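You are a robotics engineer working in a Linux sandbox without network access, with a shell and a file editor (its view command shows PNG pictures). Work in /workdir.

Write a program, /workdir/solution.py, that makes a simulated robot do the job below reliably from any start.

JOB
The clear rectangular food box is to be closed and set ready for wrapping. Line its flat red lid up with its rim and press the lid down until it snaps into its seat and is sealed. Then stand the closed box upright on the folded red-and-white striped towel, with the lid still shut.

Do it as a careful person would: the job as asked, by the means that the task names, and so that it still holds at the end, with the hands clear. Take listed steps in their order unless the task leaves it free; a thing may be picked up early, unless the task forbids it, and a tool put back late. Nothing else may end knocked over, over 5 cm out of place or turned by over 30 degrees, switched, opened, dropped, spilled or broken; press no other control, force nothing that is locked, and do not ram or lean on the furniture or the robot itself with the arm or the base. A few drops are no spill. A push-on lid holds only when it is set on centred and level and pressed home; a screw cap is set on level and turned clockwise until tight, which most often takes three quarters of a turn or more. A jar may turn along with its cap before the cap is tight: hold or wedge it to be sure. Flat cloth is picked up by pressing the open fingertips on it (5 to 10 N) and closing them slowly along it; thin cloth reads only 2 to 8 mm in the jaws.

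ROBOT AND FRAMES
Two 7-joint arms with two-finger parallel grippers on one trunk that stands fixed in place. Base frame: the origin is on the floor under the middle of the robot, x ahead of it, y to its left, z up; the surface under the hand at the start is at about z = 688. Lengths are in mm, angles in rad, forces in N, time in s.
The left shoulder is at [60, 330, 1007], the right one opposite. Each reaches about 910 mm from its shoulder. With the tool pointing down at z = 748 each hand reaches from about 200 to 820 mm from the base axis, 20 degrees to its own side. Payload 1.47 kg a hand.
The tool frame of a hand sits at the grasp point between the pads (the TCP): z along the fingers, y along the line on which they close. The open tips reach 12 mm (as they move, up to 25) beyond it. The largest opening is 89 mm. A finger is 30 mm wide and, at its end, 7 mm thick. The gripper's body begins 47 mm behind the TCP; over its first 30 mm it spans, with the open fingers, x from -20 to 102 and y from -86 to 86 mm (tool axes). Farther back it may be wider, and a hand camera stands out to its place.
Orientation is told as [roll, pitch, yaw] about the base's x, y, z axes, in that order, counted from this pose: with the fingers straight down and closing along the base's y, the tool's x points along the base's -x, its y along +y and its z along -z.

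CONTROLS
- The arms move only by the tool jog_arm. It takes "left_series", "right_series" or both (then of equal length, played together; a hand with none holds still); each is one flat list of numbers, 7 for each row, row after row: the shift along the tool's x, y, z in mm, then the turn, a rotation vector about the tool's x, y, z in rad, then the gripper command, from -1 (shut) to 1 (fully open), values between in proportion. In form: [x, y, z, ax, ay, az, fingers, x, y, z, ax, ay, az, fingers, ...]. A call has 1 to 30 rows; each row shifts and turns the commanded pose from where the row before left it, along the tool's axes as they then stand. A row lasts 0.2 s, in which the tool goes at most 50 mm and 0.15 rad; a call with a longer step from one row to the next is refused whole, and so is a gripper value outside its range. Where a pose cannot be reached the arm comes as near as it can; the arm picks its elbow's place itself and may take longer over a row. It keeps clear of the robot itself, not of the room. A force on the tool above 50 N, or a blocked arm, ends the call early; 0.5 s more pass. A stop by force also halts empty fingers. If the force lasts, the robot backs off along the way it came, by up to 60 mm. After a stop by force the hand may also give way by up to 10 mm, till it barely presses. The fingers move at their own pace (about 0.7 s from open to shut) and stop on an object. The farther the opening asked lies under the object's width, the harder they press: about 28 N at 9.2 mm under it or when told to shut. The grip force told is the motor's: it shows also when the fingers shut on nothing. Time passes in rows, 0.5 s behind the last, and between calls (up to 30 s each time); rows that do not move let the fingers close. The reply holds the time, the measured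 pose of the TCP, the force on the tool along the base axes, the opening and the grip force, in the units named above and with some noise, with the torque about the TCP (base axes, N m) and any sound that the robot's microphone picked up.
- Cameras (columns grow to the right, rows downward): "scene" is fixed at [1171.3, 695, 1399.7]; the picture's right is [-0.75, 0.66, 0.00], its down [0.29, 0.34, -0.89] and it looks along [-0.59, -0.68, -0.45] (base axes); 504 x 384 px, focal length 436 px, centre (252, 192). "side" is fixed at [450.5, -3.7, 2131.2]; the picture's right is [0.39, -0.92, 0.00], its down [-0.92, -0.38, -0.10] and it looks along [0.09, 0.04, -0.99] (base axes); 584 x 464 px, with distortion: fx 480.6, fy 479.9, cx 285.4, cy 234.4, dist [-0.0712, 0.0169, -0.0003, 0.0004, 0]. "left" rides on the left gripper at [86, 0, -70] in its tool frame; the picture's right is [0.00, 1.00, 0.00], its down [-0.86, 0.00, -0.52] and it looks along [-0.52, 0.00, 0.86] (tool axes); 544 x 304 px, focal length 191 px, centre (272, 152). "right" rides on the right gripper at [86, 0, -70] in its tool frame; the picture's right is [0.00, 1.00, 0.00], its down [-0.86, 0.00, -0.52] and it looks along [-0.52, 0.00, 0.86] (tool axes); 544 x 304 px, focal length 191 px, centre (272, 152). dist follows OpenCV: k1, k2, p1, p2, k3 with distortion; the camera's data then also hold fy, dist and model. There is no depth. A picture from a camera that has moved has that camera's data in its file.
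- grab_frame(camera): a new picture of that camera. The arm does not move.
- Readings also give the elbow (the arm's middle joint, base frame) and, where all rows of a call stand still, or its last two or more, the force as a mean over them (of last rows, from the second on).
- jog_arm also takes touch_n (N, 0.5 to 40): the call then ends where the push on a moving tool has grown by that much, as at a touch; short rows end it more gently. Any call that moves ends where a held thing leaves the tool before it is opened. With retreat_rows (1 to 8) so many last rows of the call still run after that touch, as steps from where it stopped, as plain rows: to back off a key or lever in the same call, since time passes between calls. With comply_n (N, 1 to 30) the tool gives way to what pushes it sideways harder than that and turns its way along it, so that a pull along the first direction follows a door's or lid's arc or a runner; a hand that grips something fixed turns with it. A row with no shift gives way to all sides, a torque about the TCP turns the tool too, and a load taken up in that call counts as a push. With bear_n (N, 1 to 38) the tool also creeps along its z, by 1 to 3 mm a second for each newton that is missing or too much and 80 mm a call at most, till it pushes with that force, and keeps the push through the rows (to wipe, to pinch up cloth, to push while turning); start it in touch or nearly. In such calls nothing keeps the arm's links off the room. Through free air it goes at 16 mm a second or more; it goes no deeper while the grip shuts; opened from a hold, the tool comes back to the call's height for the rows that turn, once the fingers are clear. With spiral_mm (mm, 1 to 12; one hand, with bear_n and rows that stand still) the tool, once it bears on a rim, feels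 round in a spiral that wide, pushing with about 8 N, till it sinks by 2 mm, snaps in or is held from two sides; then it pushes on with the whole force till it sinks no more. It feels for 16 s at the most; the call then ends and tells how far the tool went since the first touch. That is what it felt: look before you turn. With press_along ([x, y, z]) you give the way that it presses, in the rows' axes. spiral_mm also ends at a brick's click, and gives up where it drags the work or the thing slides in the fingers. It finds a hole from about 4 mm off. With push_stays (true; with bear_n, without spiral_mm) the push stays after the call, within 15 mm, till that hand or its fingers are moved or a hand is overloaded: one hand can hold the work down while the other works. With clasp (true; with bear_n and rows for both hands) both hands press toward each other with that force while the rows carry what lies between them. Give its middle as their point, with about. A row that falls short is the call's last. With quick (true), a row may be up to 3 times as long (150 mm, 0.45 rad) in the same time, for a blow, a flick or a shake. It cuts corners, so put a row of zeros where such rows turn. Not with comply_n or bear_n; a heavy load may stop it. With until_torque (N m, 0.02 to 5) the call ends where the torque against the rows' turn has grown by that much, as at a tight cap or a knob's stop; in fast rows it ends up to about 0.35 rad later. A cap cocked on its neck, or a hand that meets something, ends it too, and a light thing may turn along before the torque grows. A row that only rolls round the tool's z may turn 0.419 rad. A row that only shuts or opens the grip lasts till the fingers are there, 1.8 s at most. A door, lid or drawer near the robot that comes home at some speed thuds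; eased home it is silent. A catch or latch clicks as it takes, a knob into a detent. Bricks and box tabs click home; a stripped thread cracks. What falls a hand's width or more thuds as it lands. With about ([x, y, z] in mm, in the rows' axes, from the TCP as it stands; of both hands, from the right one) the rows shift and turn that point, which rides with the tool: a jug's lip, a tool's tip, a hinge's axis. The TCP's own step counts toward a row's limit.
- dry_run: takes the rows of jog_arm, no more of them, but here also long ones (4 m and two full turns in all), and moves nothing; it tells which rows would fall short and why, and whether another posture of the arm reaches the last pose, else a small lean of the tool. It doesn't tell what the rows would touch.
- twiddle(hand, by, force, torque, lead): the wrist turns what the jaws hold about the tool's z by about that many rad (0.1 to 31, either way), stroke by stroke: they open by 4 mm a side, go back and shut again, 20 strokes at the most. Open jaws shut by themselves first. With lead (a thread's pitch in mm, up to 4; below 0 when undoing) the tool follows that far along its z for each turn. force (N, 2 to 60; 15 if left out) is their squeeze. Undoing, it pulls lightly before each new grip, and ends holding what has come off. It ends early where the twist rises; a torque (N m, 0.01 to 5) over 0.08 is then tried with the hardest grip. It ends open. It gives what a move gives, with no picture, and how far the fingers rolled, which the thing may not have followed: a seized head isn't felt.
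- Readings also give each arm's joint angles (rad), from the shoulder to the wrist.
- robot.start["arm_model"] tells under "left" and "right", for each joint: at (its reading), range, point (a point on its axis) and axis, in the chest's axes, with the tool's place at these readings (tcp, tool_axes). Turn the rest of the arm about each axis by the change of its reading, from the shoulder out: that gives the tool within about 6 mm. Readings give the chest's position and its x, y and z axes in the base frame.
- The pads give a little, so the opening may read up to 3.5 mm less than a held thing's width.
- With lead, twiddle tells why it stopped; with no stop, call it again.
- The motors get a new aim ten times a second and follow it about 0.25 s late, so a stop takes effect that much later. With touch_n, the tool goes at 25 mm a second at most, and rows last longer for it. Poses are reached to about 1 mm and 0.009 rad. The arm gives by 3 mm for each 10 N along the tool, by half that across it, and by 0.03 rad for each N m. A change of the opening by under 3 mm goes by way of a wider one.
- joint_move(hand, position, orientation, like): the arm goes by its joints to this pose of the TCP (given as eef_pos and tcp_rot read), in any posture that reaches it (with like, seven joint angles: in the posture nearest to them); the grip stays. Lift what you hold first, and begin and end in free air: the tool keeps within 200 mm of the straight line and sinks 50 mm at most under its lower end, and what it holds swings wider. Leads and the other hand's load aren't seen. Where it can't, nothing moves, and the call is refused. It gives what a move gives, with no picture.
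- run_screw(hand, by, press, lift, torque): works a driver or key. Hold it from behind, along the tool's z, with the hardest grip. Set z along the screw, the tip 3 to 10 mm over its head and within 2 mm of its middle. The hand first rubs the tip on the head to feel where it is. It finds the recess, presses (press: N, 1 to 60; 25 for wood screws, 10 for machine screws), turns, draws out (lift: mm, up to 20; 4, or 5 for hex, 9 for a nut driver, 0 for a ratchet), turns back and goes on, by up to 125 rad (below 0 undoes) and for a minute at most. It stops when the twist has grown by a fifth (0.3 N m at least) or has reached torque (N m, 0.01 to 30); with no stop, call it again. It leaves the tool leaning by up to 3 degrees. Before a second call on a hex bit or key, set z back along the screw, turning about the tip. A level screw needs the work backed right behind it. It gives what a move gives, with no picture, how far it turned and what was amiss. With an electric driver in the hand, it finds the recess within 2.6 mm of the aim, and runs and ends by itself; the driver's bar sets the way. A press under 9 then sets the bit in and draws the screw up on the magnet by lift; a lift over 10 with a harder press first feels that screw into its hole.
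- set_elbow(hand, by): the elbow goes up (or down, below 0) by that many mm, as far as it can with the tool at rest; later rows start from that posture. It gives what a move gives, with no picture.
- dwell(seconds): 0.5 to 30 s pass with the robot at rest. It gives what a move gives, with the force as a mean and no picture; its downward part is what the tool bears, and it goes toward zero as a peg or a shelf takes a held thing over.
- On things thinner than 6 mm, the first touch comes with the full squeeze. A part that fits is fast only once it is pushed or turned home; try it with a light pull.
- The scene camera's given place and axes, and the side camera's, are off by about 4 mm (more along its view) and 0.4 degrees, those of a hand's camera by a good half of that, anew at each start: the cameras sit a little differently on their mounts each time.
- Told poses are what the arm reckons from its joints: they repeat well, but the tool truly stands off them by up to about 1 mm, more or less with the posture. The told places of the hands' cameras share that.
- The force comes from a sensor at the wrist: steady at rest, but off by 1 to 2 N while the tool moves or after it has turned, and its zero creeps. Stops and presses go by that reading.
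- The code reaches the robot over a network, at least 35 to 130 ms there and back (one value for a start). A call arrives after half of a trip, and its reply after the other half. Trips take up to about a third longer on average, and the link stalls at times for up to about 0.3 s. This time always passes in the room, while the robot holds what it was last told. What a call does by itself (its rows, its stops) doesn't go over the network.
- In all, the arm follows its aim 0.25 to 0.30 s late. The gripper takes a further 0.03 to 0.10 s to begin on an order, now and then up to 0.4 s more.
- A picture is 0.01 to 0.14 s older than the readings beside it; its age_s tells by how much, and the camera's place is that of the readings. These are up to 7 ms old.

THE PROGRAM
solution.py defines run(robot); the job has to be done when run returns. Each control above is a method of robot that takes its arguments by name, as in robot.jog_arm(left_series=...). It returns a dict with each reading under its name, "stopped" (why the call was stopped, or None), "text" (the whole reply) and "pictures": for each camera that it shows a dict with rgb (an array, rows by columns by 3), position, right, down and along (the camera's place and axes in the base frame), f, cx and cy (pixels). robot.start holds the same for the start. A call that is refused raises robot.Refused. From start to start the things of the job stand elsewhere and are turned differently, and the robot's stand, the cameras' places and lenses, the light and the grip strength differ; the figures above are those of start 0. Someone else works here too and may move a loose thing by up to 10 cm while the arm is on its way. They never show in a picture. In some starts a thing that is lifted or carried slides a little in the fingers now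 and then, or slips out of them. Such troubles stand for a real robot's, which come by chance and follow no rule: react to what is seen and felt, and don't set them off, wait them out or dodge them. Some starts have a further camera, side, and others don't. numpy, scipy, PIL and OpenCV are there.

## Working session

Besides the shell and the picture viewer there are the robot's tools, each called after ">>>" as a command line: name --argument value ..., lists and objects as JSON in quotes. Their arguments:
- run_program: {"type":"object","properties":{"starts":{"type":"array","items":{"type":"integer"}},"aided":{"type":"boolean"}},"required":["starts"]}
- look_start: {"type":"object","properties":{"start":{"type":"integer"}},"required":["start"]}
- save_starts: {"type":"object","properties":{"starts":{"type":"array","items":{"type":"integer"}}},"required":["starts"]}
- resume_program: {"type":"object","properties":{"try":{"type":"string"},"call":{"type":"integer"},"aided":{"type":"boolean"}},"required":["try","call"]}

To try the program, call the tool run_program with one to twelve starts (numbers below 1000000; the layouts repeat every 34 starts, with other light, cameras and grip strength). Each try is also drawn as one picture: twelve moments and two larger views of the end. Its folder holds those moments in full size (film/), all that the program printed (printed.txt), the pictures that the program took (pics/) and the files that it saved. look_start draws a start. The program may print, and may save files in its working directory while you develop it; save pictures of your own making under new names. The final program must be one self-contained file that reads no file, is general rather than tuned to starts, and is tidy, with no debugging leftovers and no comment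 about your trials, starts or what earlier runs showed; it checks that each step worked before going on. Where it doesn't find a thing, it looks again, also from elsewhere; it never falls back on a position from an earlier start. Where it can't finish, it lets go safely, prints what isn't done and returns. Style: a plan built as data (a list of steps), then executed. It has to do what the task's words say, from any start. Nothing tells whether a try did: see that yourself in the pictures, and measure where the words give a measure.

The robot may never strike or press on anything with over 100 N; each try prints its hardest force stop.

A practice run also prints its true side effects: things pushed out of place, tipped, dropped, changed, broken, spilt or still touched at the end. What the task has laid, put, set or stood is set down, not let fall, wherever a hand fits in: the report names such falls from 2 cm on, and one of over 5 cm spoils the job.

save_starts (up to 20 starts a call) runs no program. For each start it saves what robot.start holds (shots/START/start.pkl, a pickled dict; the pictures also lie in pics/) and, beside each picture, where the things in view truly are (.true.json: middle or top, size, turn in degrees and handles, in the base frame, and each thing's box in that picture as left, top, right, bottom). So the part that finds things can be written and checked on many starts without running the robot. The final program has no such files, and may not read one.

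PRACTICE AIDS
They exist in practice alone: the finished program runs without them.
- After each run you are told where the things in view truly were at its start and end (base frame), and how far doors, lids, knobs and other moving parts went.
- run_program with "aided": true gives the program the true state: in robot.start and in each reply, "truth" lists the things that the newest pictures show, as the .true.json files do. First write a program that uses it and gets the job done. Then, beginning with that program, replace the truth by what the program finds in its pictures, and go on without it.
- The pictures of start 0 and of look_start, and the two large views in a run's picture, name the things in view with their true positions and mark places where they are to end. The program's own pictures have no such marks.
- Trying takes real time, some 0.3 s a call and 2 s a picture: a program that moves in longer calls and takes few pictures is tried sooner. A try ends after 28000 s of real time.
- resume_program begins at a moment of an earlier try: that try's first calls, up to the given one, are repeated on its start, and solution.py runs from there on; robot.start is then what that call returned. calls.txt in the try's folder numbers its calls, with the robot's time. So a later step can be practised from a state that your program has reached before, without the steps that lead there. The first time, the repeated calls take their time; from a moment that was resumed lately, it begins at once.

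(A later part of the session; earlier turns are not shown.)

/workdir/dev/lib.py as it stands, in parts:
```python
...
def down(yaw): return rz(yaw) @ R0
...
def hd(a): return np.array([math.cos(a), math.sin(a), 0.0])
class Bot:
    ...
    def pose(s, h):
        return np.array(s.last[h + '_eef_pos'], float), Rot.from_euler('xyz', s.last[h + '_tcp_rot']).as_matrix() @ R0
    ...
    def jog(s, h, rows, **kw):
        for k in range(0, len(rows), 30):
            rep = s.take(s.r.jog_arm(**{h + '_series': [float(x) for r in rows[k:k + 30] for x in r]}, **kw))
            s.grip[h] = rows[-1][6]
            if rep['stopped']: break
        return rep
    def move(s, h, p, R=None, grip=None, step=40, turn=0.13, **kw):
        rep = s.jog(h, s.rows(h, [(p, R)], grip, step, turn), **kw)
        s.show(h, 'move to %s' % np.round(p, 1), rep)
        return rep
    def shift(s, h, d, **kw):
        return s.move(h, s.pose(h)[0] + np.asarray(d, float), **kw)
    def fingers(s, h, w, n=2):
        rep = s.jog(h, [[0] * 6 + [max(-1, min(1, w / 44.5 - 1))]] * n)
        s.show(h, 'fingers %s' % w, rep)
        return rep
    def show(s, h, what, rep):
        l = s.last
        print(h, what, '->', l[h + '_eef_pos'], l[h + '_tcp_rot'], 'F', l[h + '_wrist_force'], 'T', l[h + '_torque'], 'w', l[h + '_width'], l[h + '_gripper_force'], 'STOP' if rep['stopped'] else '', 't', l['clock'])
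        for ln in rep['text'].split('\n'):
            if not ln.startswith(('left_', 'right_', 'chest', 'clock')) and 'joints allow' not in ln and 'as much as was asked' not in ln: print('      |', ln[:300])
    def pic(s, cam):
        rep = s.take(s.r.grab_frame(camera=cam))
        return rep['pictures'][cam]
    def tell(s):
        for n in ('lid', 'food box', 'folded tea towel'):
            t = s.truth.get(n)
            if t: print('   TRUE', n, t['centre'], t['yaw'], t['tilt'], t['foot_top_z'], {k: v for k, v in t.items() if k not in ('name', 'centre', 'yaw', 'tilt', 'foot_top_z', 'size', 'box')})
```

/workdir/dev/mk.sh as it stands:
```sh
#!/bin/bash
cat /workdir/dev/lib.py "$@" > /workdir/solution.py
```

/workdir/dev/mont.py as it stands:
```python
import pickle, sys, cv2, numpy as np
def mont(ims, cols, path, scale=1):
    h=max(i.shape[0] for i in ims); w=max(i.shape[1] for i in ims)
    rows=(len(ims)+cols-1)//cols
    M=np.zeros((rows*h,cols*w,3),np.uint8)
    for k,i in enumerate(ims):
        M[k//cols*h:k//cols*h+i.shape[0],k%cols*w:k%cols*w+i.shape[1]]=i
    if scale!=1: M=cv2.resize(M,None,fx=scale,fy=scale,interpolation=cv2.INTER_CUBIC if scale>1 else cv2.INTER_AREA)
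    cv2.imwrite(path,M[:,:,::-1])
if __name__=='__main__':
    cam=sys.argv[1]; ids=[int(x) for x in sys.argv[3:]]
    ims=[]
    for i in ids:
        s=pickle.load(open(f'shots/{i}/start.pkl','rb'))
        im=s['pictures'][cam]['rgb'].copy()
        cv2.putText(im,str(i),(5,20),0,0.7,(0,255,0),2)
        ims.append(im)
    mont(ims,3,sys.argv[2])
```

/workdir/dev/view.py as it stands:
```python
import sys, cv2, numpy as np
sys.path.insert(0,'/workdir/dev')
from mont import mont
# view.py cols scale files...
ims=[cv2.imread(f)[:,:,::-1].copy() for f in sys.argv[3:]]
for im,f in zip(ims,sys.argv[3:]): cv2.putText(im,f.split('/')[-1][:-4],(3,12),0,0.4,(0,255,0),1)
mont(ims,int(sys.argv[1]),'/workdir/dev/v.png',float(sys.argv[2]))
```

```bash
cd /workdir; for d in $(ls -d runs/* | tail -4); do echo $d; grep "REL\||" $d/printed.txt | cut -c1-220; done
```

```text
runs/005_start0
REL 10.1 [  0.54 -42.88  29.96] 0 -135.0 12.0 27.9
REL 11.4 [ -0.35 -42.87  29.47] 0 -135.0 12.0 28.0
REL 32.0 [ -0.28 -42.8   29.07] 0 -135.0 12.0 27.4
      | stopped in row 14 (left hand): the held thing left the tool; the commanded pose is now the measured one
REL 35.8 [ -0.84 -16.1   45.84] 0 -135.0 0.0 22.9
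runs/005_start1
REL 10.9 [ -0.23 -43.34  30.12] 0 -135.0 11.9 27.9
REL 12.3 [  0.12 -43.18  29.53] 0 -135.0 11.9 27.6
REL 33.0 [  0.13 -43.18  30.33] 0 -135.0 11.9 27.4
REL 36.6 [ -0.72 -42.9   30.23] 0 -135.0 11.9 28.0
REL 40.2 [ -0.31 -43.26  29.42] 0 -135.0 11.9 27.9
REL 42.4 [ -0.3  -43.04  29.53] 0 -135.0 11.9 27.8
REL 44.6 [ -0.37 -43.48  30.02] 0 -135.0 11.9 27.9
REL 46.0 [ -0.8  -42.69  30.04] 0 -135.0 11.9 27.9
REL 47.4 [  0.19 -43.05  29.41] 0 -135.0 11.9 28.2
REL 48.6 [ -0.22 -42.69  30.73] 0 -135.0 11.9 28.0
REL 50.0 [ -0.23 -43.19  30.02] 0 -135.0 11.9 27.6
REL 54.2 [ -0.3  -42.84  30.32] 0 -135.0 11.9 27.9
runs/005_start2
REL 10.8 [ -0.13 -42.36  30.1 ] 0 -135.0 12.1 27.9
REL 12.1 [ -0.56 -43.12  28.71] 0 -135.0 12.1 27.3
REL 32.9 [ -0.55 -42.98  29.11] 0 -135.0 12.1 27.7
REL 36.5 [ -1.12 -42.98  29.71] 0 -135.0 12.1 27.4
      | stopped in row 10 (left hand): the held thing left the tool; the commanded pose is now the measured one
REL 39.0 [ -1.93 -66.55  44.57] 0 -135.0 0.0 22.3
runs/005_start5
REL 10.4 [  0.83 -43.34  30.42] 0 -135.0 12.0 27.8
REL 11.8 [  0.33 -42.99  29.62] 0 -135.0 12.0 28.3
REL 32.5 [  0.56 -43.13  30.32] 0 -135.0 12.0 27.6
REL 36.1 [  1.4  -42.7   30.33] 0 -135.0 12.0 27.3
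REL 39.6 [  1.41 -42.85  30.31] 0 -135.0 12.0 27.9
REL 41.8 [  0.48 -42.7   30.91] 0 -135.0 12.0 27.7
REL 44.1 [  1.13 -42.56  30.01] 0 -135.0 12.0 27.3
REL 45.6 [  0.34 -42.56  29.91] 0 -135.0 12.0 28.0
REL 47.0 [  1.32 -43.13  30.02] 0 -135.0 12.0 27.9
REL 48.1 [  1.46 -42.63  30.91] 0 -135.0 12.0 28.2
REL 49.5 [  1.12 -43.41  29.92] 0 -135.0 12.0 27.9
REL 53.5 [  0.77 -42.35  30.51] 0 -135.0 12.0 27.8
```

```bash
cd /workdir; python3 - <<'E'
s=open('dev/lib.py').read()
s=s.replace("""    def show(s, h, what, rep):
        l = s.last
""","""    quiet = False
    def show(s, h, what, rep):
        l = s.last
        if s.quiet:
            for ln in rep['text'].split('\\n'):
                if not ln.startswith(('left_', 'right_', 'chest', 'clock')) and 'joints allow' not in ln and 'as much as was asked' not in ln: print('      |', l['clock'], ln[:200])
            return
""")
open('dev/lib.py','w').write(s)
E
cat > dev/e5.py <<'E'
def run(robot):
    b = Bot(robot); b.quiet = True
    lid = b.truth['lid']; c0 = np.array(lid['centre']); a = math.radians(45)
    b.move('right', [300, -450, 1230])
    h = 'left'
    R = down(a); v = hd(a + math.pi / 2)
    b.move(h, c0 + 43 * v + [0, 0, 100], R, grip=28 / 44.5 - 1)
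    sg = -1; total = 0
    for k in range(4):
        b.pic(h); c = np.array(b.truth['lid']['centre'])
        b.fingers(h, 28)
        b.move(h, c + 43 * v + [0, 0, 40], R)
        b.move(h, c + 43 * v + [0, 0, 20], R, step=1, touch_n=1.5)
        b.fingers(h, 0)
        b.shift(h, [0, 0, 15], step=5); gone = 0
        while gone < 900 and b.last[h + '_width'] > 5:
            p = b.pose(h)[0]
            b.move(h, c0 + 43 * v + (sg - 1) * 35 * v + [0, 0, 45], step=10)
            gone += np.linalg.norm(b.pose(h)[0] - p); sg = -sg
        print('LID carried', round(gone), 'held', b.last[h + '_width'])
        if gone >= 900:
            b.shift(h, [0, 0, -20], step=1, touch_n=2); b.fingers(h, 28)
        b.shift(h, [0, 0, 30])
        if gone >= 900: break
    b.move(h, [330, 400, 1200], R)
    h = 'right'
    box = b.truth['food box']; cb = np.array(box['centre']); ab = math.radians((box['yaw'] + 90) % 180 - 90)
    R = down(ab); v = hd(ab + math.pi / 2)
    if v[0] > 0: v = -v
    b.move(h, cb + 39 * v + [-40, 0, 90], R, grip=40 / 44.5 - 1)
    b.pic(h); b.tell(); cb = np.array(b.truth['food box']['centre'])
    b.quiet = False
    b.move(h, cb + 39 * v + [0, 0, 70], R)
    b.move(h, cb + 39 * v + [0, 0, 25], R, step=10)
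    b.fingers(h, 0)
    def rel():
        b.pic(h); t = b.truth['food box']; p, R = b.pose(h)
        print('REL', b.last['clock'], R.T @ (np.array(t['centre']) - p), t['tilt'], t['yaw'], t['foot_top_z'], b.last[h + '_width'], b.last[h + '_gripper_force'])
    rel(); print(robot.dwell(seconds=2)['right_mean force'])
    b.shift(h, [0, 0, 20], step=5); rel(); print(robot.dwell(seconds=2)['right_mean force'])
    b.quiet = True
    for k in range(8):
        if b.last[h + '_width'] < 0.5: break
        b.shift(h, [-80 * (-1) ** k, 0, 0], step=10); rel()
    b.shift(h, [0, 0, -25], step=1, touch_n=2); rel()
    b.fingers(h, 30); b.shift(h, [-5, 0, 60])
E
dev/mk.sh dev/e5.py
```

```text
(no output)
```

>>> run_program --starts '[0,2]' --aided true

```text
start 0: the program ran to its end; ended at 115 s after 79 calls; force stops 0; side effects: none; picture: runs/006_start0/film.png
truly, at the start (base frame, mm): food box middle [733.0, -213.0, 940.0], turned 54.0 degrees; folded tea towel middle [832.0, 224.0, 918.0], turned -174.0 degrees; spray head middle [264.0, -825.0, 1159.0], slid to -0.0 (shut 0.0, open 70.0); tap spout middle [357.0, -920.0, 1256.0], turned to -0.0 degrees (shut 0.0, open 75.0); lid middle [516.0, -21.0, 928.0], turned -135.0 degrees; soap pump middle [693.0, -762.0, 1092.0], slid to -0.0 (shut 0.0, open 13.0); steel pot middle [278.0, -659.0, 764.0], turned -135.0 degrees; mug middle [410.0, -645.0, 772.0], turned -94.0 degrees; tap lever middle [361.0, -1034.0, 1049.0], turned to 0.0 degrees (shut 0.0, open 32.0); hand soap bottle middle [696.0, -762.0, 992.0], turned -123.0 degrees; tall cut glass middle [531.0, -616.0, 785.0], turned -123.0 degrees
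truly, at the end (base frame, mm): food box middle [731.0, -221.0, 940.0], turned 54.0 degrees; folded tea towel middle [832.0, 224.0, 918.0], turned -174.0 degrees; lid middle [549.0, -57.0, 928.0], turned -135.0 degrees; tumbler middle [849.0, -49.0, 956.0], turned -135.0 degrees; sink stopper middle [873.0, -378.0, 938.0], turned -135.0 degrees; dish brush middle [1011.0, -261.0, 930.0], turned -129.0 degrees; mug middle [929.0, 26.0, 965.0], turned 165.0 degrees; cereal bowl middle [1025.0, -92.0, 944.0], turned -135.0 degrees; steel scourer middle [938.0, -503.0, 970.0]; steel scourer middle [904.0, -539.0, 1010.0]; dish soap middle [1047.0, -403.0, 1022.0], turned -135.0 degrees; sponge caddy middle [915.0, -528.0, 954.0], turned -135.0 degrees; drip tray middle [913.0, -526.0, 920.0], turned -135.0 degrees; blue scouring pad middle [901.0, -538.0, 925.0]; steel scourer middle [883.0, -560.0, 970.0]; spray bottle middle [1117.0, -318.0, 1045.0], turned -115.0 degrees
truly, parts that move: spray head slides from 0 (shut) to 70 (open) mm: -0 at the start, -0 to -0 on the way, -0 at the end; tap spout turns from 0 (shut) to 75 (open) degrees: -0 at the start, -0 to -0 on the way, -0 at the end; soap pump slides from 0 (shut) to 13 (open) mm: -0 at the start, -0 to -0 on the way, -0 at the end; tap lever turns from 0 (shut) to 32 (open) degrees: 0 at the start, 0 to 0 on the way, 0 at the end; wide unit top drawer slides from 0 (shut) to 420 (open) mm: 0 at the start, 0 to 0 on the way, 0 at the end
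      | 28.0 stopped in row 3 (left hand): the held thing left the tool; the commanded pose is now the measured one
LID carried 507 held 0.0
      | 44.6 stopped in row 3 (left hand): the held thing left the tool; the commanded pose is now the measured one
LID carried 160 held 0.0
LID carried 0 held 0.0
      | 75.6 stopped in row 8 (left hand): the held thing left the tool; the commanded pose is now the measured one
LID carried 351 held 0.0
   TRUE lid [549.0, -57.0, 928.0] -135.0 0 [920.0, 937.0] {}
   TRUE food box [733.0, -213.0, 940.0] 54.0 0 [910.0, 971.0] {}
   TRUE folded tea towel [832.0, 224.0, 918.0] -174.0 0 [909.0, 927.0] {}
right move to [ 701.4 -190.1 1010. ] -> [701.1, -189.4, 1008.9] [0.002, 0.005, 0.948] F [-0.8, -0.6, 0.2] T [0.11, -0.14, 0.0] w 40.0 0.1  t 83.9
right move to [ 701.4 -190.1  965. ] -> [702.3, -191.0, 964.8] [0.0, -0.002, 0.939] F [-1.3, -0.5, 1.1] T [0.08, -0.21, 0.0] w 40.0 0.0  t 85.5
right fingers 0 -> [702.5, -191.1, 969.9] [-0.016, -0.005, 0.937] F [-1.4, -1.2, 5.6] T [-0.19, -0.5, -0.05] w 6.9 27.7  t 86.9
REL 86.9 [ -0.66 -39.31  27.54] 4 54.0 [909.0, 977.0] 6.9 27.7
[-1.14, -1.24, 5.72]
right move to [ 702.5 -191.1  989.9] -> [702.4, -190.5, 984.3] [0.002, -0.002, 0.941] F [-1.0, -0.6, -0.2] T [0.12, -0.13, -0.01] w 6.9 28.1  t 90.9
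REL 90.9 [ -0.37 -38.85  28.22] 6 54.0 [921.0, 991.0] 6.9 28.1
[-0.9, -0.49, -0.1]
REL 95.9 [ -0.52 -38.42  27.72] 6 54.0 [921.0, 991.0] 6.9 27.7
REL 98.2 [  0.33 -38.6   27.99] 6 54.0 [921.0, 992.0] 6.9 27.8
REL 100.4 [ -0.15 -38.75  27.89] 6 54.0 [921.0, 992.0] 6.9 27.7
REL 102.7 [  7.79 -41.06  45.11] 1 54.0 [910.0, 972.0] 7.6 27.5
REL 105.0 [  7.25 -41.22  44.91] 1 54.0 [910.0, 972.0] 7.6 27.9
REL 107.2 [  6.98 -40.61  44.99] 1 54.0 [910.0, 972.0] 7.6 27.9
REL 109.5 [  7.14 -40.65  44.89] 1 54.0 [910.0, 972.0] 7.6 27.7
REL 111.7 [  6.94 -40.83  44.99] 1 54.0 [910.0, 972.0] 7.6 28.0
REL 113.1 [  7.89 -41.48  45.5 ] 0 54.0 [910.0, 971.0] 7.6 28.4

start 2: the program ran to its end; ended at 102 s after 70 calls; force stops 0; side effects: none; picture: runs/006_start2/film.png
truly, at the start (base frame, mm): food box middle [726.0, -274.0, 940.0], turned 162.0 degrees; folded tea towel middle [827.0, 197.0, 918.0], turned -136.0 degrees; lid middle [516.0, -21.0, 928.0], turned -135.0 degrees
truly, at the end (base frame, mm): food box middle [690.0, -348.0, 940.0], turned 162.0 degrees; folded tea towel middle [827.0, 197.0, 918.0], turned -136.0 degrees; sink stopper middle [873.0, -378.0, 938.0], turned -135.0 degrees; steel scourer middle [904.0, -539.0, 1010.0]; dish brush middle [1011.0, -261.0, 930.0], turned -129.0 degrees; steel scourer middle [938.0, -503.0, 970.0]; steel scourer middle [883.0, -560.0, 970.0]; sponge caddy middle [915.0, -528.0, 954.0], turned -135.0 degrees; tumbler middle [849.0, -49.0, 956.0], turned -135.0 degrees; blue scouring pad middle [901.0, -538.0, 925.0]; drip tray middle [913.0, -526.0, 920.0], turned -135.0 degrees; lid middle [547.0, -52.0, 928.0], turned -135.0 degrees; dish soap middle [1047.0, -403.0, 1022.0], turned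 -135.0 degrees; wide unit top drawer middle [699.0, -74.0, 729.0], slid to 0.0 (shut 0.0, open 420.0); cereal bowl middle [1025.0, -92.0, 944.0], turned -135.0 degrees; spray bottle middle [1117.0, -318.0, 1045.0], turned -115.0 degrees
truly, parts that move: spray head slides from 0 (shut) to 70 (open) mm: -0 at the start, -0 to -0 on the way, -0 at the end; wide unit top drawer slides from 0 (shut) to 420 (open) mm: 0 at the start, 0 to 0 on the way, 0 at the end
LID carried 0 held 0.0
      | 13.8 stopped in row 1 (left hand): the held thing left the tool; the commanded pose is now the measured one
      | 32.2 stopped in row 5 (left hand): the held thing left the tool; the commanded pose is now the measured one
LID carried 312 held 0.0
      | 45.6 stopped in row 5 (left hand): the held thing left the tool; the commanded pose is now the measured one
LID carried 56 held 0.0
LID carried 107 held 0.0
      | 59.4 stopped in row 1 (left hand): the held thing left the tool; the commanded pose is now the measured one
   TRUE lid [547.0, -52.0, 928.0] -135.0 0 [920.0, 937.0] {}
   TRUE food box [726.0, -274.0, 940.0] 162.0 0 [910.0, 971.0] {}
   TRUE folded tea towel [827.0, 197.0, 918.0] -136.0 0 [909.0, 927.0] {}
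right move to [ 713.9 -311.1 1010. ] -> [713.7, -312.3, 1008.2] [0.0, 0.0, -0.316] F [0.0, 0.0, 0.3] T [-0.02, 0.0, -0.02] w 39.6 0.1  t 67.0
right move to [ 713.9 -311.1  965. ] -> [713.9, -310.4, 965.2] [0.0, 0.0, -0.314] F [0.2, 0.3, -0.1] T [-0.06, 0.01, -0.01] w 39.6 0.1  t 68.8
right fingers 0 -> [713.8, -312.0, 969.4] [-0.014, -0.002, -0.314] F [-0.1, -0.6, 5.6] T [-0.56, 0.22, 0.0] w 7.6 28.0  t 70.3
REL 70.3 [ 28.   -39.18  27.9 ] 3 162.0 [909.0, 975.0] 7.6 28.0
[-0.33, -0.74, 5.9]
right move to [ 713.8 -312.   989.4] -> [714.0, -312.4, 985.7] [0.001, 0.0, -0.313] F [-0.1, 0.2, -0.9] T [-0.02, -0.04, -0.02] w 6.8 28.1  t 75.2
REL 75.2 [ 27.66 -37.99  28.66] 6 162.0 [921.0, 992.0] 6.8 28.1
[-0.22, 0.18, -0.83]
REL 80.4 [ 25.11 -38.25  29.86] 9 162.0 [913.0, 1000.0] 6.8 27.9
REL 82.9 [ 24.87 -38.14  29.36] 9 162.0 [912.0, 999.0] 6.8 27.6
REL 85.3 [ 25.63 -37.75  29.76] 9 162.0 [913.0, 1000.0] 6.8 27.7
REL 87.7 [ 23.44 -37.36  29.36] 12 162.0 [907.0, 1004.0] 6.8 27.7
REL 90.0 [ 11.71 -41.39  44.98] 0 162.0 [910.0, 971.0] 7.6 27.8
REL 92.4 [ 12.33 -41.07  45.88] 0 162.0 [910.0, 971.0] 7.6 27.7
REL 94.7 [ 11.73 -40.83  45.96] 0 162.0 [910.0, 971.0] 7.6 28.1
REL 97.1 [ 11.7  -40.26  45.84] 0 162.0 [910.0, 971.0] 7.6 28.1
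REL 98.6 [ 11.14 -41.11  45.76] 0 162.0 [910.0, 971.0] 7.6 27.8
```

```bash
cd /workdir; cat > dev/e6.py <<'E'
def run(robot):
    b = Bot(robot); b.quiet = True
    a = math.radians(45)
    b.move('left', [330, 450, 1250])
    h = 'right'
    b.move(h, [330, -400, 1206], down(0))
    for k in range(5):
        b.pic('side')
        c = np.array(b.truth['lid']['centre']); a = math.radians(b.truth['lid']['yaw'] % 180)
        if a > 2: a -= math.pi
        R = down(a); v = hd(a + math.pi / 2)
        b.move(h, c + 43 * v + [0, 0, 100], R, grip=28 / 44.5 - 1)
        b.pic(h); c = np.array(b.truth['lid']['centre'])
        b.move(h, c + 43 * v + [0, 0, 40], R)
        b.move(h, c + 43 * v + [0, 0, 20], R, step=1, touch_n=1.5)
        b.fingers(h, 0)
        p0 = b.pose(h)[0]
        b.shift(h, [0, 0, 70], step=15)
        box = b.truth['food box']; cb = np.array(box['centre']); ab = math.radians(box['yaw'])
        R = down(ab); v = hd(ab + math.pi / 2)
        g = cb + 43 * v; g[2] = p0[2] + 70
        b.move(h, g, R, step=25)
        b.pic(h); b.tell()
        if b.last[h + '_width'] > 5: break
    b.quiet = False
    for k in range(2):
        d = np.array(b.truth['food box']['centre']) - b.truth['lid']['centre']; d[2] = 0
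        b.shift(h, d); b.pic(h); b.tell()
    b.pic('scene')
    b.shift(h, [0, 0, -40], step=1, touch_n=3)
    b.pic(h); b.pic('scene'); b.tell()
    b.fingers(h, 26)
    b.shift(h, [0, 0, 30], step=10)
    b.pic(h); b.tell()
    b.fingers(h, 0)
    cb = np.array(b.truth['food box']['centre'])
    b.move(h, cb + [0, 0, 75], R)
    b.move(h, cb + [0, 0, 40], R, step=1, touch_n=2)
    for k in range(10):
        b.shift(h, [0, 0, -4], step=0.5, touch_n=5)
        if b.last[h + '_wrist_force'][2] > 35: break
    b.pic(h); b.pic('scene'); b.tell()
    b.shift(h, [0, 0, 40], step=10)
    b.pic(h); b.tell()
E
dev/mk.sh dev/e6.py
```

```text
(no output)
```

>>> run_program --starts '[13]' --aided true

```text
start 13: the program ran to its end; ended at 112 s after 76 calls; force stops 0; side effects: none; picture: runs/007_start13/film.png
truly, at the start (base frame, mm): food box middle [624.0, -224.0, 940.0], turned 0.0 degrees; folded tea towel middle [663.0, 104.0, 918.0], turned 114.0 degrees; spray head middle [229.0, -861.0, 1159.0], slid to -0.0 (shut 0.0, open 70.0); tap spout middle [321.0, -955.0, 1256.0], turned to -0.0 degrees (shut 0.0, open 75.0); lid middle [481.0, -56.0, 928.0], turned -135.0 degrees; soap pump middle [657.0, -798.0, 1092.0], slid to -0.0 (shut 0.0, open 13.0); mug middle [375.0, -681.0, 772.0], turned -94.0 degrees; steel pot middle [242.0, -695.0, 764.0], turned -135.0 degrees; tall cut glass middle [495.0, -652.0, 785.0], turned -123.0 degrees; mug middle [389.0, -532.0, 772.0], turned -16.0 degrees; hand soap bottle middle [661.0, -797.0, 992.0], turned -123.0 degrees; mug middle [457.0, -735.0, 772.0], turned -37.0 degrees; tap lever middle [325.0, -1069.0, 1049.0], turned to 0.0 degrees (shut 0.0, open 32.0); wooden cup middle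 [320.0, -588.0, 751.0], turned -115.0 degrees
truly, at the end (base frame, mm): food box middle [624.0, -224.0, 940.0], turned 0.0 degrees; folded tea towel middle [663.0, 104.0, 918.0], turned 114.0 degrees; lid middle [624.0, -223.0, 971.0], turned -180.0 degrees; tumbler middle [813.0, -85.0, 956.0], turned -135.0 degrees; sink stopper middle [838.0, -413.0, 938.0], turned -135.0 degrees; wide unit top drawer middle [663.0, -109.0, 729.0], slid to 0.0 (shut 0.0, open 420.0); mug middle [894.0, -9.0, 965.0], turned 165.0 degrees; dish brush middle [976.0, -297.0, 930.0], turned -129.0 degrees; cereal bowl middle [990.0, -127.0, 944.0], turned -135.0 degrees; steel scourer middle [903.0, -538.0, 970.0]; steel scourer middle [868.0, -574.0, 1010.0]; sponge caddy middle [879.0, -564.0, 954.0], turned -135.0 degrees; drip tray middle [877.0, -562.0, 920.0], turned -135.0 degrees; steel scourer middle [847.0, -596.0, 970.0]; blue scouring pad middle [866.0, -573.0, 925.0]
truly, parts that move: spray head slides from 0 (shut) to 70 (open) mm: -0 at the start, -0 to -0 on the way, -0 at the end; tap spout turns from 0 (shut) to 75 (open) degrees: -0 at the start, -0 to -0 on the way, -0 at the end; soap pump slides from 0 (shut) to 13 (open) mm: -0 at the start, -0 to -0 on the way, -0 at the end; tap lever turns from 0 (shut) to 32 (open) degrees: 0 at the start, 0 to 0 on the way, 0 at the end; wide unit top drawer slides from 0 (shut) to 420 (open) mm: 0 at the start, 0 to 0 on the way, 0 at the end
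0 0 [909.0, 927.0] {}
right fingers 0 -> [623.7, -181.1, 1030.1] [-0.003, -0.007, 0.005] F [0.2, -0.1, 0.1] T [0.01, 0.03, -0.02] w 0.0 15.4  t 80.9
right move to [ 624. -224. 1015.] -> [623.4, -222.9, 1015.3] [0.005, -0.002, -0.004] F [0.1, 0.5, 0.0] T [-0.07, 0.02, -0.01] w 0.0 15.7  t 82.0
right move to [ 624. -224.  980.] -> [624.3, -223.9, 999.2] [-0.003, 0.004, -0.004] F [-0.1, -0.1, 1.0] T [0.01, -0.01, 0.0] w 0.0 14.3 STOP t 86.2
right move to [ 624.3 -223.9  995.2] -> [624.5, -223.9, 999.2] [-0.003, 0.004, -0.004] F [0.0, 0.2, 1.1] T [-0.04, 0.03, 0.0] w 0.0 14.4 STOP t 88.4
right move to [ 624.5 -223.9  995.2] -> [624.5, -223.8, 999.2] [-0.003, 0.004, -0.004] F [-0.1, -0.4, 1.1] T [0.06, -0.01, 0.0] w 0.0 14.3 STOP t 90.8
right move to [ 624.5 -223.8  995.2] -> [624.6, -223.7, 999.2] [-0.004, 0.0, -0.003] F [0.0, 0.1, 0.9] T [-0.02, 0.0, 0.0] w 0.0 13.7 STOP t 93.2
right move to [ 624.6 -223.7  995.2] -> [624.6, -223.8, 999.2] [-0.004, 0.0, -0.003] F [-0.2, -0.1, 1.3] T [0.02, 0.02, 0.0] w 0.0 13.4 STOP t 95.6
right move to [ 624.6 -223.8  995.2] -> [624.6, -223.7, 999.2] [-0.004, 0.0, -0.003] F [-0.6, -0.1, 1.3] T [0.02, -0.05, 0.0] w 0.0 13.8 STOP t 98.0
right move to [ 624.6 -223.7  995.2] -> [624.6, -223.7, 999.2] [-0.004, 0.0, -0.003] F [0.0, 0.2, 1.3] T [-0.04, 0.03, -0.01] w 0.0 14.5 STOP t 100.4
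right move to [ 624.6 -223.7  995.2] -> [624.7, -223.6, 999.1] [-0.004, 0.0, -0.003] F [-0.3, 0.0, 1.2] T [0.02, 0.0, -0.01] w 0.0 14.8 STOP t 102.8
right move to [ 624.7 -223.6  995.1] -> [624.7, -223.6, 999.2] [-0.004, 0.0, -0.003] F [-0.4, -0.1, 1.1] T [0.01, -0.03, 0.0] w 0.0 14.0 STOP t 105.2
right move to [ 624.7 -223.6  995.2] -> [624.6, -223.7, 999.2] [-0.004, 0.0, -0.003] F [-0.4, -0.3, 1.1] T [0.0, 0.0, 0.0] w 0.0 14.0 STOP t 107.6
right move to [ 624.6 -223.7  995.2] -> [624.4, -223.7, 999.2] [-0.002, -0.003, -0.004] F [0.0, 0.0, 1.1] T [0.01, -0.01, -0.01] w 0.0 14.4 STOP t 109.9
   TRUE lid [624.0, -223.0, 971.0] -180.0 0 [962.0, 979.0] {}
   TRUE food box [624.0, -224.0, 940.0] 0.0 0 [910.0, 971.0] {}
   TRUE folded tea towel [663.0, 104.0, 918.0] 114.0 0 [909.0, 927.0] {}
right move to [ 624.4 -223.7 1039.2] -> [624.0, -223.4, 1038.9] [-0.002, 0.004, 0.003] F [0.1, 0.0, 0.1] T [-0.01, 0.01, -0.01] w 0.0 15.0  t 111.7
      | heard: snap
   TRUE lid [624.0, -223.0, 971.0] -180.0 0 [962.0, 979.0] {}
   TRUE food box [624.0, -224.0, 940.0] 0.0 0 [910.0, 971.0] {}
   TRUE folded tea towel [663.0, 104.0, 918.0] 114.0 0 [909.0, 927.0] {}
```

```bash
cd /workdir; d=$(ls -d runs/* | tail -1); grep -v "towel" $d/printed.txt | cut -c1-200; python3 dev/view.py 3 1.1 $(ls $d/pics/*.png | tail -n 9)
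```

```text
   TRUE lid [483.0, -58.0, 928.0] -135.0 0 [920.0, 937.0] {}
   TRUE food box [624.0, -224.0, 940.0] 0.0 0 [910.0, 971.0] {}
   TRUE lid [485.0, -60.0, 928.0] -135.0 0 [920.0, 937.0] {}
   TRUE food box [624.0, -224.0, 940.0] 0.0 0 [910.0, 971.0] {}
   TRUE lid [484.0, -60.0, 928.0] -135.0 0 [920.0, 937.0] {}
   TRUE food box [624.0, -224.0, 940.0] 0.0 0 [910.0, 971.0] {}
      | 54.6 stopped in row 1 (right hand): the held thing left the tool; the commanded pose is now the measured one
   TRUE lid [479.0, -53.0, 928.0] -134.0 0 [920.0, 937.0] {}
   TRUE food box [624.0, -224.0, 940.0] 0.0 0 [910.0, 971.0] {}
   TRUE lid [625.0, -223.0, 1000.0] -180.0 1 [990.0, 1009.0] {}
   TRUE food box [624.0, -224.0, 940.0] 0.0 0 [910.0, 971.0] {}
right move to [ 623.8 -180.3 1029.7] -> [623.9, -180.6, 1029.2] [-0.003, -0.007, 0.005] F [0.4, 0.1, 0.4] T [0.01, 0.09, -0.03] w 12.0 20.0  t 67.3
   TRUE lid [624.0, -224.0, 1000.0] -180.0 1 [990.0, 1009.0] {}
   TRUE food box [624.0, -224.0, 940.0] 0.0 0 [910.0, 971.0] {}
right move to [ 623.9 -180.6 1029.2] -> [623.9, -180.6, 1029.2] [-0.003, -0.007, 0.005] F [0.2, 0.3, 0.4] T [-0.02, 0.06, -0.03] w 12.0 19.7  t 68.3
   TRUE lid [624.0, -224.0, 1000.0] -180.0 1 [990.0, 1009.0] {}
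   TRUE food box [624.0, -224.0, 940.0] 0.0 0 [910.0, 971.0] {}
right move to [ 623.9 -180.6  989.2] -> [623.8, -180.8, 1000.5] [-0.003, -0.007, 0.005] F [0.4, 0.0, 1.3] T [0.03, 0.04, 0.0] w 12.0 20.0 STOP t 76.7
   TRUE lid [624.0, -224.0, 971.0] -180.0 1 [962.0, 980.0] {}
   TRUE food box [624.0, -224.0, 940.0] 0.0 0 [910.0, 971.0] {}
right fingers 26 -> [623.6, -180.8, 1000.2] [-0.003, -0.007, 0.005] F [0.2, 0.1, -0.1] T [0.0, 0.03, -0.01] w 26.0 0.0  t 78.2
right move to [ 623.6 -180.8 1030.2] -> [623.5, -180.9, 1029.9] [-0.003, -0.009, 0.005] F [0.1, -0.3, -0.1] T [0.04, 0.02, -0.02] w 26.0 0.0  t 79.5
   TRUE lid [624.0, -224.0, 971.0] -180.0 0 [962.0, 979.0] {}
   TRUE food box [624.0, -224.0, 940.0] 0.0 0 [910.0, 971.0] {}
right fingers 0 -> [623.7, -181.1, 1030.1] [-0.003, -0.007, 0.005] F [0.2, -0.1, 0.1] T [0.01, 0.03, -0.02] w 0.0 15.4  t 80.9
right move to [ 624. -224. 1015.] -> [623.4, -222.9, 1015.3] [0.005, -0.002, -0.004] F [0.1, 0.5, 0.0] T [-0.07, 0.02, -0.01] w 0.0 15.7  t 82.0
right move to [ 624. -224.  980.] -> [624.3, -223.9, 999.2] [-0.003, 0.004, -0.004] F [-0.1, -0.1, 1.0] T [0.01, -0.01, 0.0] w 0.0 14.3 STOP t 86.2
right move to [ 624.3 -223.9  995.2] -> [624.5, -223.9, 999.2] [-0.003, 0.004, -0.004] F [0.0, 0.2, 1.1] T [-0.04, 0.03, 0.0] w 0.0 14.4 STOP t 88.4
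right move to [ 624.5 -223.9  995.2] -> [624.5, -223.8, 999.2] [-0.003, 0.004, -0.004] F [-0.1, -0.4, 1.1] T [0.06, -0.01, 0.0] w 0.0 14.3 STOP t 90.8
right move to [ 624.5 -223.8  995.2] -> [624.6, -223.7, 999.2] [-0.004, 0.0, -0.003] F [0.0, 0.1, 0.9] T [-0.02, 0.0, 0.0] w 0.0 13.7 STOP t 93.2
right move to [ 624.6 -223.7  995.2] -> [624.6, -223.8, 999.2] [-0.004, 0.0, -0.003] F [-0.2, -0.1, 1.3] T [0.02, 0.02, 0.0] w 0.0 13.4 STOP t 95.6
right move to [ 624.6 -223.8  995.2] -> [624.6, -223.7, 999.2] [-0.004, 0.0, -0.003] F [-0.6, -0.1, 1.3] T [0.02, -0.05, 0.0] w 0.0 13.8 STOP t 98.0
right move to [ 624.6 -223.7  995.2] -> [624.6, -223.7, 999.2] [-0.004, 0.0, -0.003] F [0.0, 0.2, 1.3] T [-0.04, 0.03, -0.01] w 0.0 14.5 STOP t 100.4
right move to [ 624.6 -223.7  995.2] -> [624.7, -223.6, 999.1] [-0.004, 0.0, -0.003] F [-0.3, 0.0, 1.2] T [0.02, 0.0, -0.01] w 0.0 14.8 STOP t 102.8
right move to [ 624.7 -223.6  995.1] -> [624.7, -223.6, 999.2] [-0.004, 0.0, -0.003] F [-0.4, -0.1, 1.1] T [0.01, -0.03, 0.0] w 0.0 14.0 STOP t 105.2
right move to [ 624.7 -223.6  995.2] -> [624.6, -223.7, 999.2] [-0.004, 0.0, -0.003] F [-0.4, -0.3, 1.1] T [0.0, 0.0, 0.0] w 0.0 14.0 STOP t 107.6
right move to [ 624.6 -223.7  995.2] -> [624.4, -223.7, 999.2] [-0.002, -0.003, -0.004] F [0.0, 0.0, 1.1] T [0.01, -0.01, -0.01] w 0.0 14.4 STOP t 109.9
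   TRUE lid [624.0, -223.0, 971.0] -180.0 0 [962.0, 979.0] {}
   TRUE food box [624.0, -224.0, 940.0] 0.0 0 [910.0, 971.0] {}
right move to [ 624.4 -223.7 1039.2] -> [624.0, -223.4, 1038.9] [-0.002, 0.004, 0.003] F [0.1, 0.0, 0.1] T [-0.01, 0.01, -0.01] w 0.0 15.0  t 111.7
      | heard: snap
   TRUE lid [624.0, -223.0, 971.0] -180.0 0 [962.0, 979.0] {}
   TRUE food box [624.0, -224.0, 940.0] 0.0 0 [910.0, 971.0] {}
```

```bash
cd /workdir; cat runs/007_start13/calls.txt | head -48 | tr '\n' ';'; cat > dev/e7.py <<'E'
def run(robot):
    b = Bot(robot); b.quiet = True
    b.move('left', [330, 450, 1250])
    h = 'right'
    b.move(h, [330, -400, 1206], down(0))
    b.quiet = False
    for k in range(4):
        b.pic('side')
        c = np.array(b.truth['lid']['centre']); a = math.radians(45)
        R = down(a); v = hd(a + math.pi / 2)
        b.move(h, c + 43 * v + [0, 0, 100], R, grip=28 / 44.5 - 1)
        b.pic(h); c = np.array(b.truth['lid']['centre'])
        b.move(h, c + 43 * v + [0, 0, 40], R)
        b.move(h, c + 43 * v + [0, 0, 20], R, step=1, touch_n=1.5 if k < 2 else 3)
        b.fingers(h, 0)
        b.shift(h, [0, 0, 10], step=5)
        b.shift(h, [0, 0, -10], step=5)
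        b.fingers(h, 28)
E
dev/mk.sh dev/e7.py
```

```text
1 2.6 s jog_arm;2 4.9 s jog_arm;3 5.0 s grab_frame;4 8.3 s jog_arm;5 8.4 s grab_frame;6 9.5 s jog_arm;7 12.7 s jog_arm;8 14.4 s jog_arm;9 16.1 s jog_arm;10 18.9 s jog_arm;11 19.0 s grab_frame;12 19.1 s grab_frame;13 21.2 s jog_arm;14 21.4 s grab_frame;15 22.5 s jog_arm;16 25.6 s jog_arm;17 27.1 s jog_arm;18 28.7 s jog_arm;19 31.4 s jog_arm;20 31.6 s grab_frame;21 31.7 s grab_frame;22 33.8 s jog_arm;23 33.9 s grab_frame;24 35.0 s jog_arm;25 38.1 s jog_arm;26 39.6 s jog_arm;27 41.3 s jog_arm;28 44.0 s jog_arm;29 44.1 s grab_frame;30 44.2 s grab_frame;31 46.3 s jog_arm;32 46.5 s grab_frame;33 47.7 s jog_arm;34 50.9 s jog_arm;35 52.1 s jog_arm;36 53.8 s jog_arm;37 54.6 s jog_arm;38 54.8 s grab_frame;39 54.9 s grab_frame;40 55.8 s jog_arm;41 56.0 s grab_frame;42 57.2 s jog_arm;43 60.4 s jog_arm;44 61.9 s jog_arm;45 63.6 s jog_arm;46 66.2 s jog_arm;47 66.4 s grab_frame;48 67.3 s jog_arm;
```

>>> run_program --starts '[13]' --aided true

```text
start 13: the program ran to its end; ended at 50 s after 38 calls; force stops 0; side effects: food box/cap is still touched; picture: runs/008_start13/film.png
truly, at the start (base frame, mm): food box middle [624.0, -224.0, 940.0], turned 0.0 degrees; folded tea towel middle [663.0, 104.0, 918.0], turned 114.0 degrees; spray head middle [229.0, -861.0, 1159.0], slid to -0.0 (shut 0.0, open 70.0); tap spout middle [321.0, -955.0, 1256.0], turned to -0.0 degrees (shut 0.0, open 75.0); lid middle [481.0, -56.0, 928.0], turned -135.0 degrees; soap pump middle [657.0, -798.0, 1092.0], slid to -0.0 (shut 0.0, open 13.0); mug middle [375.0, -681.0, 772.0], turned -94.0 degrees; steel pot middle [242.0, -695.0, 764.0], turned -135.0 degrees; tall cut glass middle [495.0, -652.0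, 785.0], turned -123.0 degrees; mug middle [389.0, -532.0, 772.0], turned -16.0 degrees; hand soap bottle middle [661.0, -797.0, 992.0], turned -123.0 degrees; mug middle [457.0, -735.0, 772.0], turned -37.0 degrees; tap lever middle [325.0, -1069.0, 1049.0], turned to 0.0 degrees (shut 0.0, open 32.0); wooden cup middle [320.0, -588.0, 751.0], turned -115.0 degrees
truly, at the end (base frame, mm): food box middle [624.0, -224.0, 940.0], turned 0.0 degrees; folded tea towel middle [663.0, 104.0, 918.0], turned 114.0 degrees; lid middle [522.0, -100.0, 933.0], turned -136.0 degrees; wide unit top drawer middle [663.0, -109.0, 729.0], slid to 0.0 (shut 0.0, open 420.0); tumbler middle [813.0, -85.0, 956.0], turned -135.0 degrees; mug middle [894.0, -9.0, 965.0], turned 165.0 degrees
truly, parts that move: spray head slides from 0 (shut) to 70 (open) mm: -0 at the start, -0 to -0 on the way, -0 at the end; tap spout turns from 0 (shut) to 75 (open) degrees: -0 at the start, -0 to -0 on the way, -0 at the end; soap pump slides from 0 (shut) to 13 (open) mm: -0 at the start, -0 to -0 on the way, -0 at the end; tap lever turns from 0 (shut) to 32 (open) degrees: 0 at the start, 0 to 0 on the way, 0 at the end; wide unit top drawer slides from 0 (shut) to 420 (open) mm: 0 at the start, 0 to 0 on the way, 0 at the end
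 -0.1, 0.7] T [0.01, 0.02, 0.01] w 27.9 0.1 STOP t 23.4
right fingers 0 -> [450.1, -25.1, 958.5] [0.002, 0.004, 0.786] F [-0.1, 0.5, 1.1] T [-0.01, 0.03, 0.01] w 0.0 14.7  t 24.9
right move to [450.1 -25.1 968.5] -> [450.2, -25.8, 968.3] [0.002, 0.003, 0.783] F [0.1, 0.3, 0.0] T [-0.04, 0.01, -0.01] w 0.0 15.3  t 25.9
right move to [450.2 -25.8 958.3] -> [450.1, -25.8, 958.3] [0.002, 0.004, 0.785] F [0.1, 0.2, 0.3] T [0.0, -0.01, 0.0] w 0.0 15.2  t 27.0
right fingers 28 -> [450.1, -25.8, 957.4] [0.002, 0.004, 0.785] F [-0.3, 0.1, 0.6] T [-0.01, -0.03, 0.0] w 27.9 0.0  t 28.5
right move to [ 460.6  -39.6 1033. ] -> [459.9, -38.9, 1033.5] [-0.005, -0.002, 0.785] F [-0.2, 0.1, 0.3] T [-0.01, -0.02, 0.0] w 27.9 0.0  t 29.9
right move to [464.6 -43.6 968. ] -> [464.3, -43.1, 967.9] [-0.005, 0.0, 0.785] F [0.2, 0.3, 0.4] T [-0.02, 0.03, 0.0] w 27.9 0.2  t 31.1
right move to [464.6 -43.6 948. ] -> [465.4, -43.4, 958.0] [0.003, 0.002, 0.785] F [-0.2, -0.3, 1.0] T [0.02, -0.02, 0.0] w 27.9 0.0 STOP t 34.4
right fingers 0 -> [465.4, -43.4, 958.2] [0.003, 0.0, 0.787] F [-0.2, 0.1, 0.6] T [-0.01, -0.02, 0.0] w 0.0 16.6  t 35.7
right move to [465.4 -43.4 968.2] -> [465.1, -43.7, 967.9] [0.003, 0.0, 0.785] F [0.2, -0.2, -0.2] T [0.02, 0.02, -0.01] w 0.0 16.5  t 36.8
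right move to [465.1 -43.7 957.9] -> [465.1, -43.5, 957.9] [0.003, 0.0, 0.787] F [-0.2, 0.2, 0.9] T [0.03, -0.01, 0.01] w 0.0 16.3  t 37.9
right fingers 28 -> [465.0, -43.7, 957.8] [0.003, 0.0, 0.787] F [-0.1, -0.2, 0.3] T [0.0, 0.0, 0.0] w 27.9 0.0  t 39.4
right move to [ 477.6  -53.6 1033. ] -> [477.3, -54.0, 1032.3] [0.004, 0.0, 0.786] F [0.2, 0.0, -0.3] T [-0.01, 0.01, -0.01] w 27.9 0.0  t 40.6
right move to [480.6 -56.6 968. ] -> [479.9, -55.9, 969.3] [-0.005, 0.004, 0.787] F [-0.1, 0.3, 0.3] T [-0.04, -0.02, 0.01] w 27.9 0.1  t 41.8
right move to [480.6 -56.6 948. ] -> [480.8, -55.9, 957.8] [-0.005, 0.004, 0.787] F [-0.5, -0.1, 0.7] T [-0.03, -0.05, 0.0] w 27.9 0.0 STOP t 45.4
right fingers 0 -> [480.7, -55.8, 958.0] [-0.005, 0.002, 0.787] F [-0.5, 0.0, 0.8] T [0.01, -0.02, 0.01] w 0.0 16.2  t 46.9
right move to [480.7 -55.8 968. ] -> [480.5, -55.9, 967.8] [-0.005, 0.002, 0.787] F [-0.2, 0.0, -0.3] T [0.0, -0.03, 0.0] w 0.0 16.6  t 47.9
right move to [480.5 -55.9 957.8] -> [480.6, -55.7, 958.2] [-0.005, 0.004, 0.787] F [-0.4, -0.2, 0.3] T [0.03, -0.01, -0.01] w 0.0 16.5  t 49.0
right fingers 28 -> [480.6, -55.8, 958.4] [-0.005, 0.004, 0.787] F [-0.2, 0.1, 0.1] T [-0.03, 0.01, -0.01] w 27.9 0.2  t 50.3
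```

```bash
cd /workdir; d=$(ls -d runs/* | tail -1); head -14 $d/printed.txt | cut -c1-200
```

```text
right move to [ 450.6  -25.6 1028. ] -> [451.8, -26.2, 1028.1] [0.002, 0.003, 0.782] F [0.6, -0.4, -0.5] T [0.05, 0.04, 0.04] w 27.5 0.1  t 8.1
right move to [450.6 -25.6 968. ] -> [450.2, -24.4, 968.0] [0.004, 0.0, 0.786] F [0.2, -0.1, 0.1] T [0.01, 0.01, 0.04] w 27.5 0.0  t 9.3
right move to [450.6 -25.6 948. ] -> [451.1, -25.1, 958.1] [0.004, -0.001, 0.786] F [-0.1, -0.2, 0.3] T [0.04, 0.01, 0.0] w 27.5 0.1 STOP t 12.5
right fingers 0 -> [451.0, -25.0, 958.1] [-0.007, -0.002, 0.785] F [-0.1, 0.1, 0.0] T [-0.02, 0.01, -0.01] w 12.0 19.4  t 14.0
right move to [451.  -25.  968.1] -> [450.5, -25.3, 967.9] [-0.005, -0.002, 0.785] F [0.3, 0.1, -0.5] T [-0.01, 0.05, 0.01] w 12.0 19.9  t 15.0
right move to [450.5 -25.3 957.9] -> [451.0, -24.9, 958.6] [-0.005, -0.002, 0.785] F [0.0, -0.2, -0.5] T [0.04, 0.01, 0.0] w 12.0 20.3  t 16.1
right fingers 28 -> [451.0, -24.9, 958.4] [-0.005, -0.002, 0.785] F [-0.1, -0.1, -0.1] T [0.02, -0.02, 0.0] w 27.9 0.1  t 17.6
right move to [ 449.6  -25.6 1028. ] -> [449.2, -26.7, 1026.5] [0.002, -0.003, 0.785] F [-0.2, 0.0, -0.7] T [-0.01, -0.02, 0.0] w 27.9 0.0  t 18.8
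right move to [449.6 -25.6 968. ] -> [449.4, -25.2, 969.1] [0.004, -0.003, 0.784] F [-0.1, 0.4, -0.1] T [-0.05, -0.01, 0.0] w 27.9 0.0  t 20.0
right move to [449.6 -25.6 948. ] -> [450.2, -25.2, 958.0] [0.002, 0.004, 0.786] F [0.1, -0.1, 0.7] T [0.01, 0.02, 0.01] w 27.9 0.1 STOP t 23.4
right fingers 0 -> [450.1, -25.1, 958.5] [0.002, 0.004, 0.786] F [-0.1, 0.5, 1.1] T [-0.01, 0.03, 0.01] w 0.0 14.7  t 24.9
right move to [450.1 -25.1 968.5] -> [450.2, -25.8, 968.3] [0.002, 0.003, 0.783] F [0.1, 0.3, 0.0] T [-0.04, 0.01, -0.01] w 0.0 15.3  t 25.9
right move to [450.2 -25.8 958.3] -> [450.1, -25.8, 958.3] [0.002, 0.004, 0.785] F [0.1, 0.2, 0.3] T [0.0, -0.01, 0.0] w 0.0 15.2  t 27.0
right fingers 28 -> [450.1, -25.8, 957.4] [0.002, 0.004, 0.785] F [-0.3, 0.1, 0.6] T [-0.01, -0.03, 0.0] w 27.9 0.0  t 28.5
```

```bash
cd /workdir; cat > dev/e8.py <<'E'
def run(robot):
    b = Bot(robot); b.quiet = True
    b.move('left', [330, 450, 1250])
    h = 'right'
    b.move(h, [330, -400, 1206], down(0))
    out = []
    for rep in range(2):
      for z in (958.0, 958.6, 959.2, 959.8):
        for op, slow in ((28, 0), (20, 0), (22, 1)):
            b.pic(h)
            c = np.array(b.truth['lid']['centre']); a = math.radians(b.truth['lid']['yaw'] % 180)
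            R = down(a); v = hd(a + math.pi / 2)
            g = c + 43 * v
            b.move(h, [g[0], g[1], 970], R, grip=op / 44.5 - 1)
            b.move(h, [g[0], g[1], z + 1], R, step=4)
            for k in range(3):
                if abs(b.pose(h)[0][2] - z) > 0.25: b.move(h, [g[0], g[1], z], R)
            z0 = b.pose(h)[0][2]
            if slow:
                b.jog(h, [[0] * 6 + [w / 44.5 - 1] for w in (18, 14, 10.5, 7, 3.5, 0)])
            else: b.fingers(h, 0)
            w0 = b.last[h + '_width']; z1 = b.pose(h)[0][2]
            b.shift(h, [0, 0, 8], step=4); b.pic(h); t = b.truth['lid']
            print('z', z, z0, z1, 'open', op, 'slow', slow, 'w', w0, b.last[h + '_width'], 'tilt', t['tilt'], 'drop', round(b.pose(h)[0][2] - t['centre'][2], 1), 'moved', np.array(t['centre'])[:2] - c[:2])
            if b.last[h + '_width'] > 5:
                b.shift(h, [0, 0, -7.5], step=4); b.fingers(h, 22)
            b.shift(h, [0, 0, 15])
E
dev/mk.sh dev/e8.py
```

```text
(no output)
```

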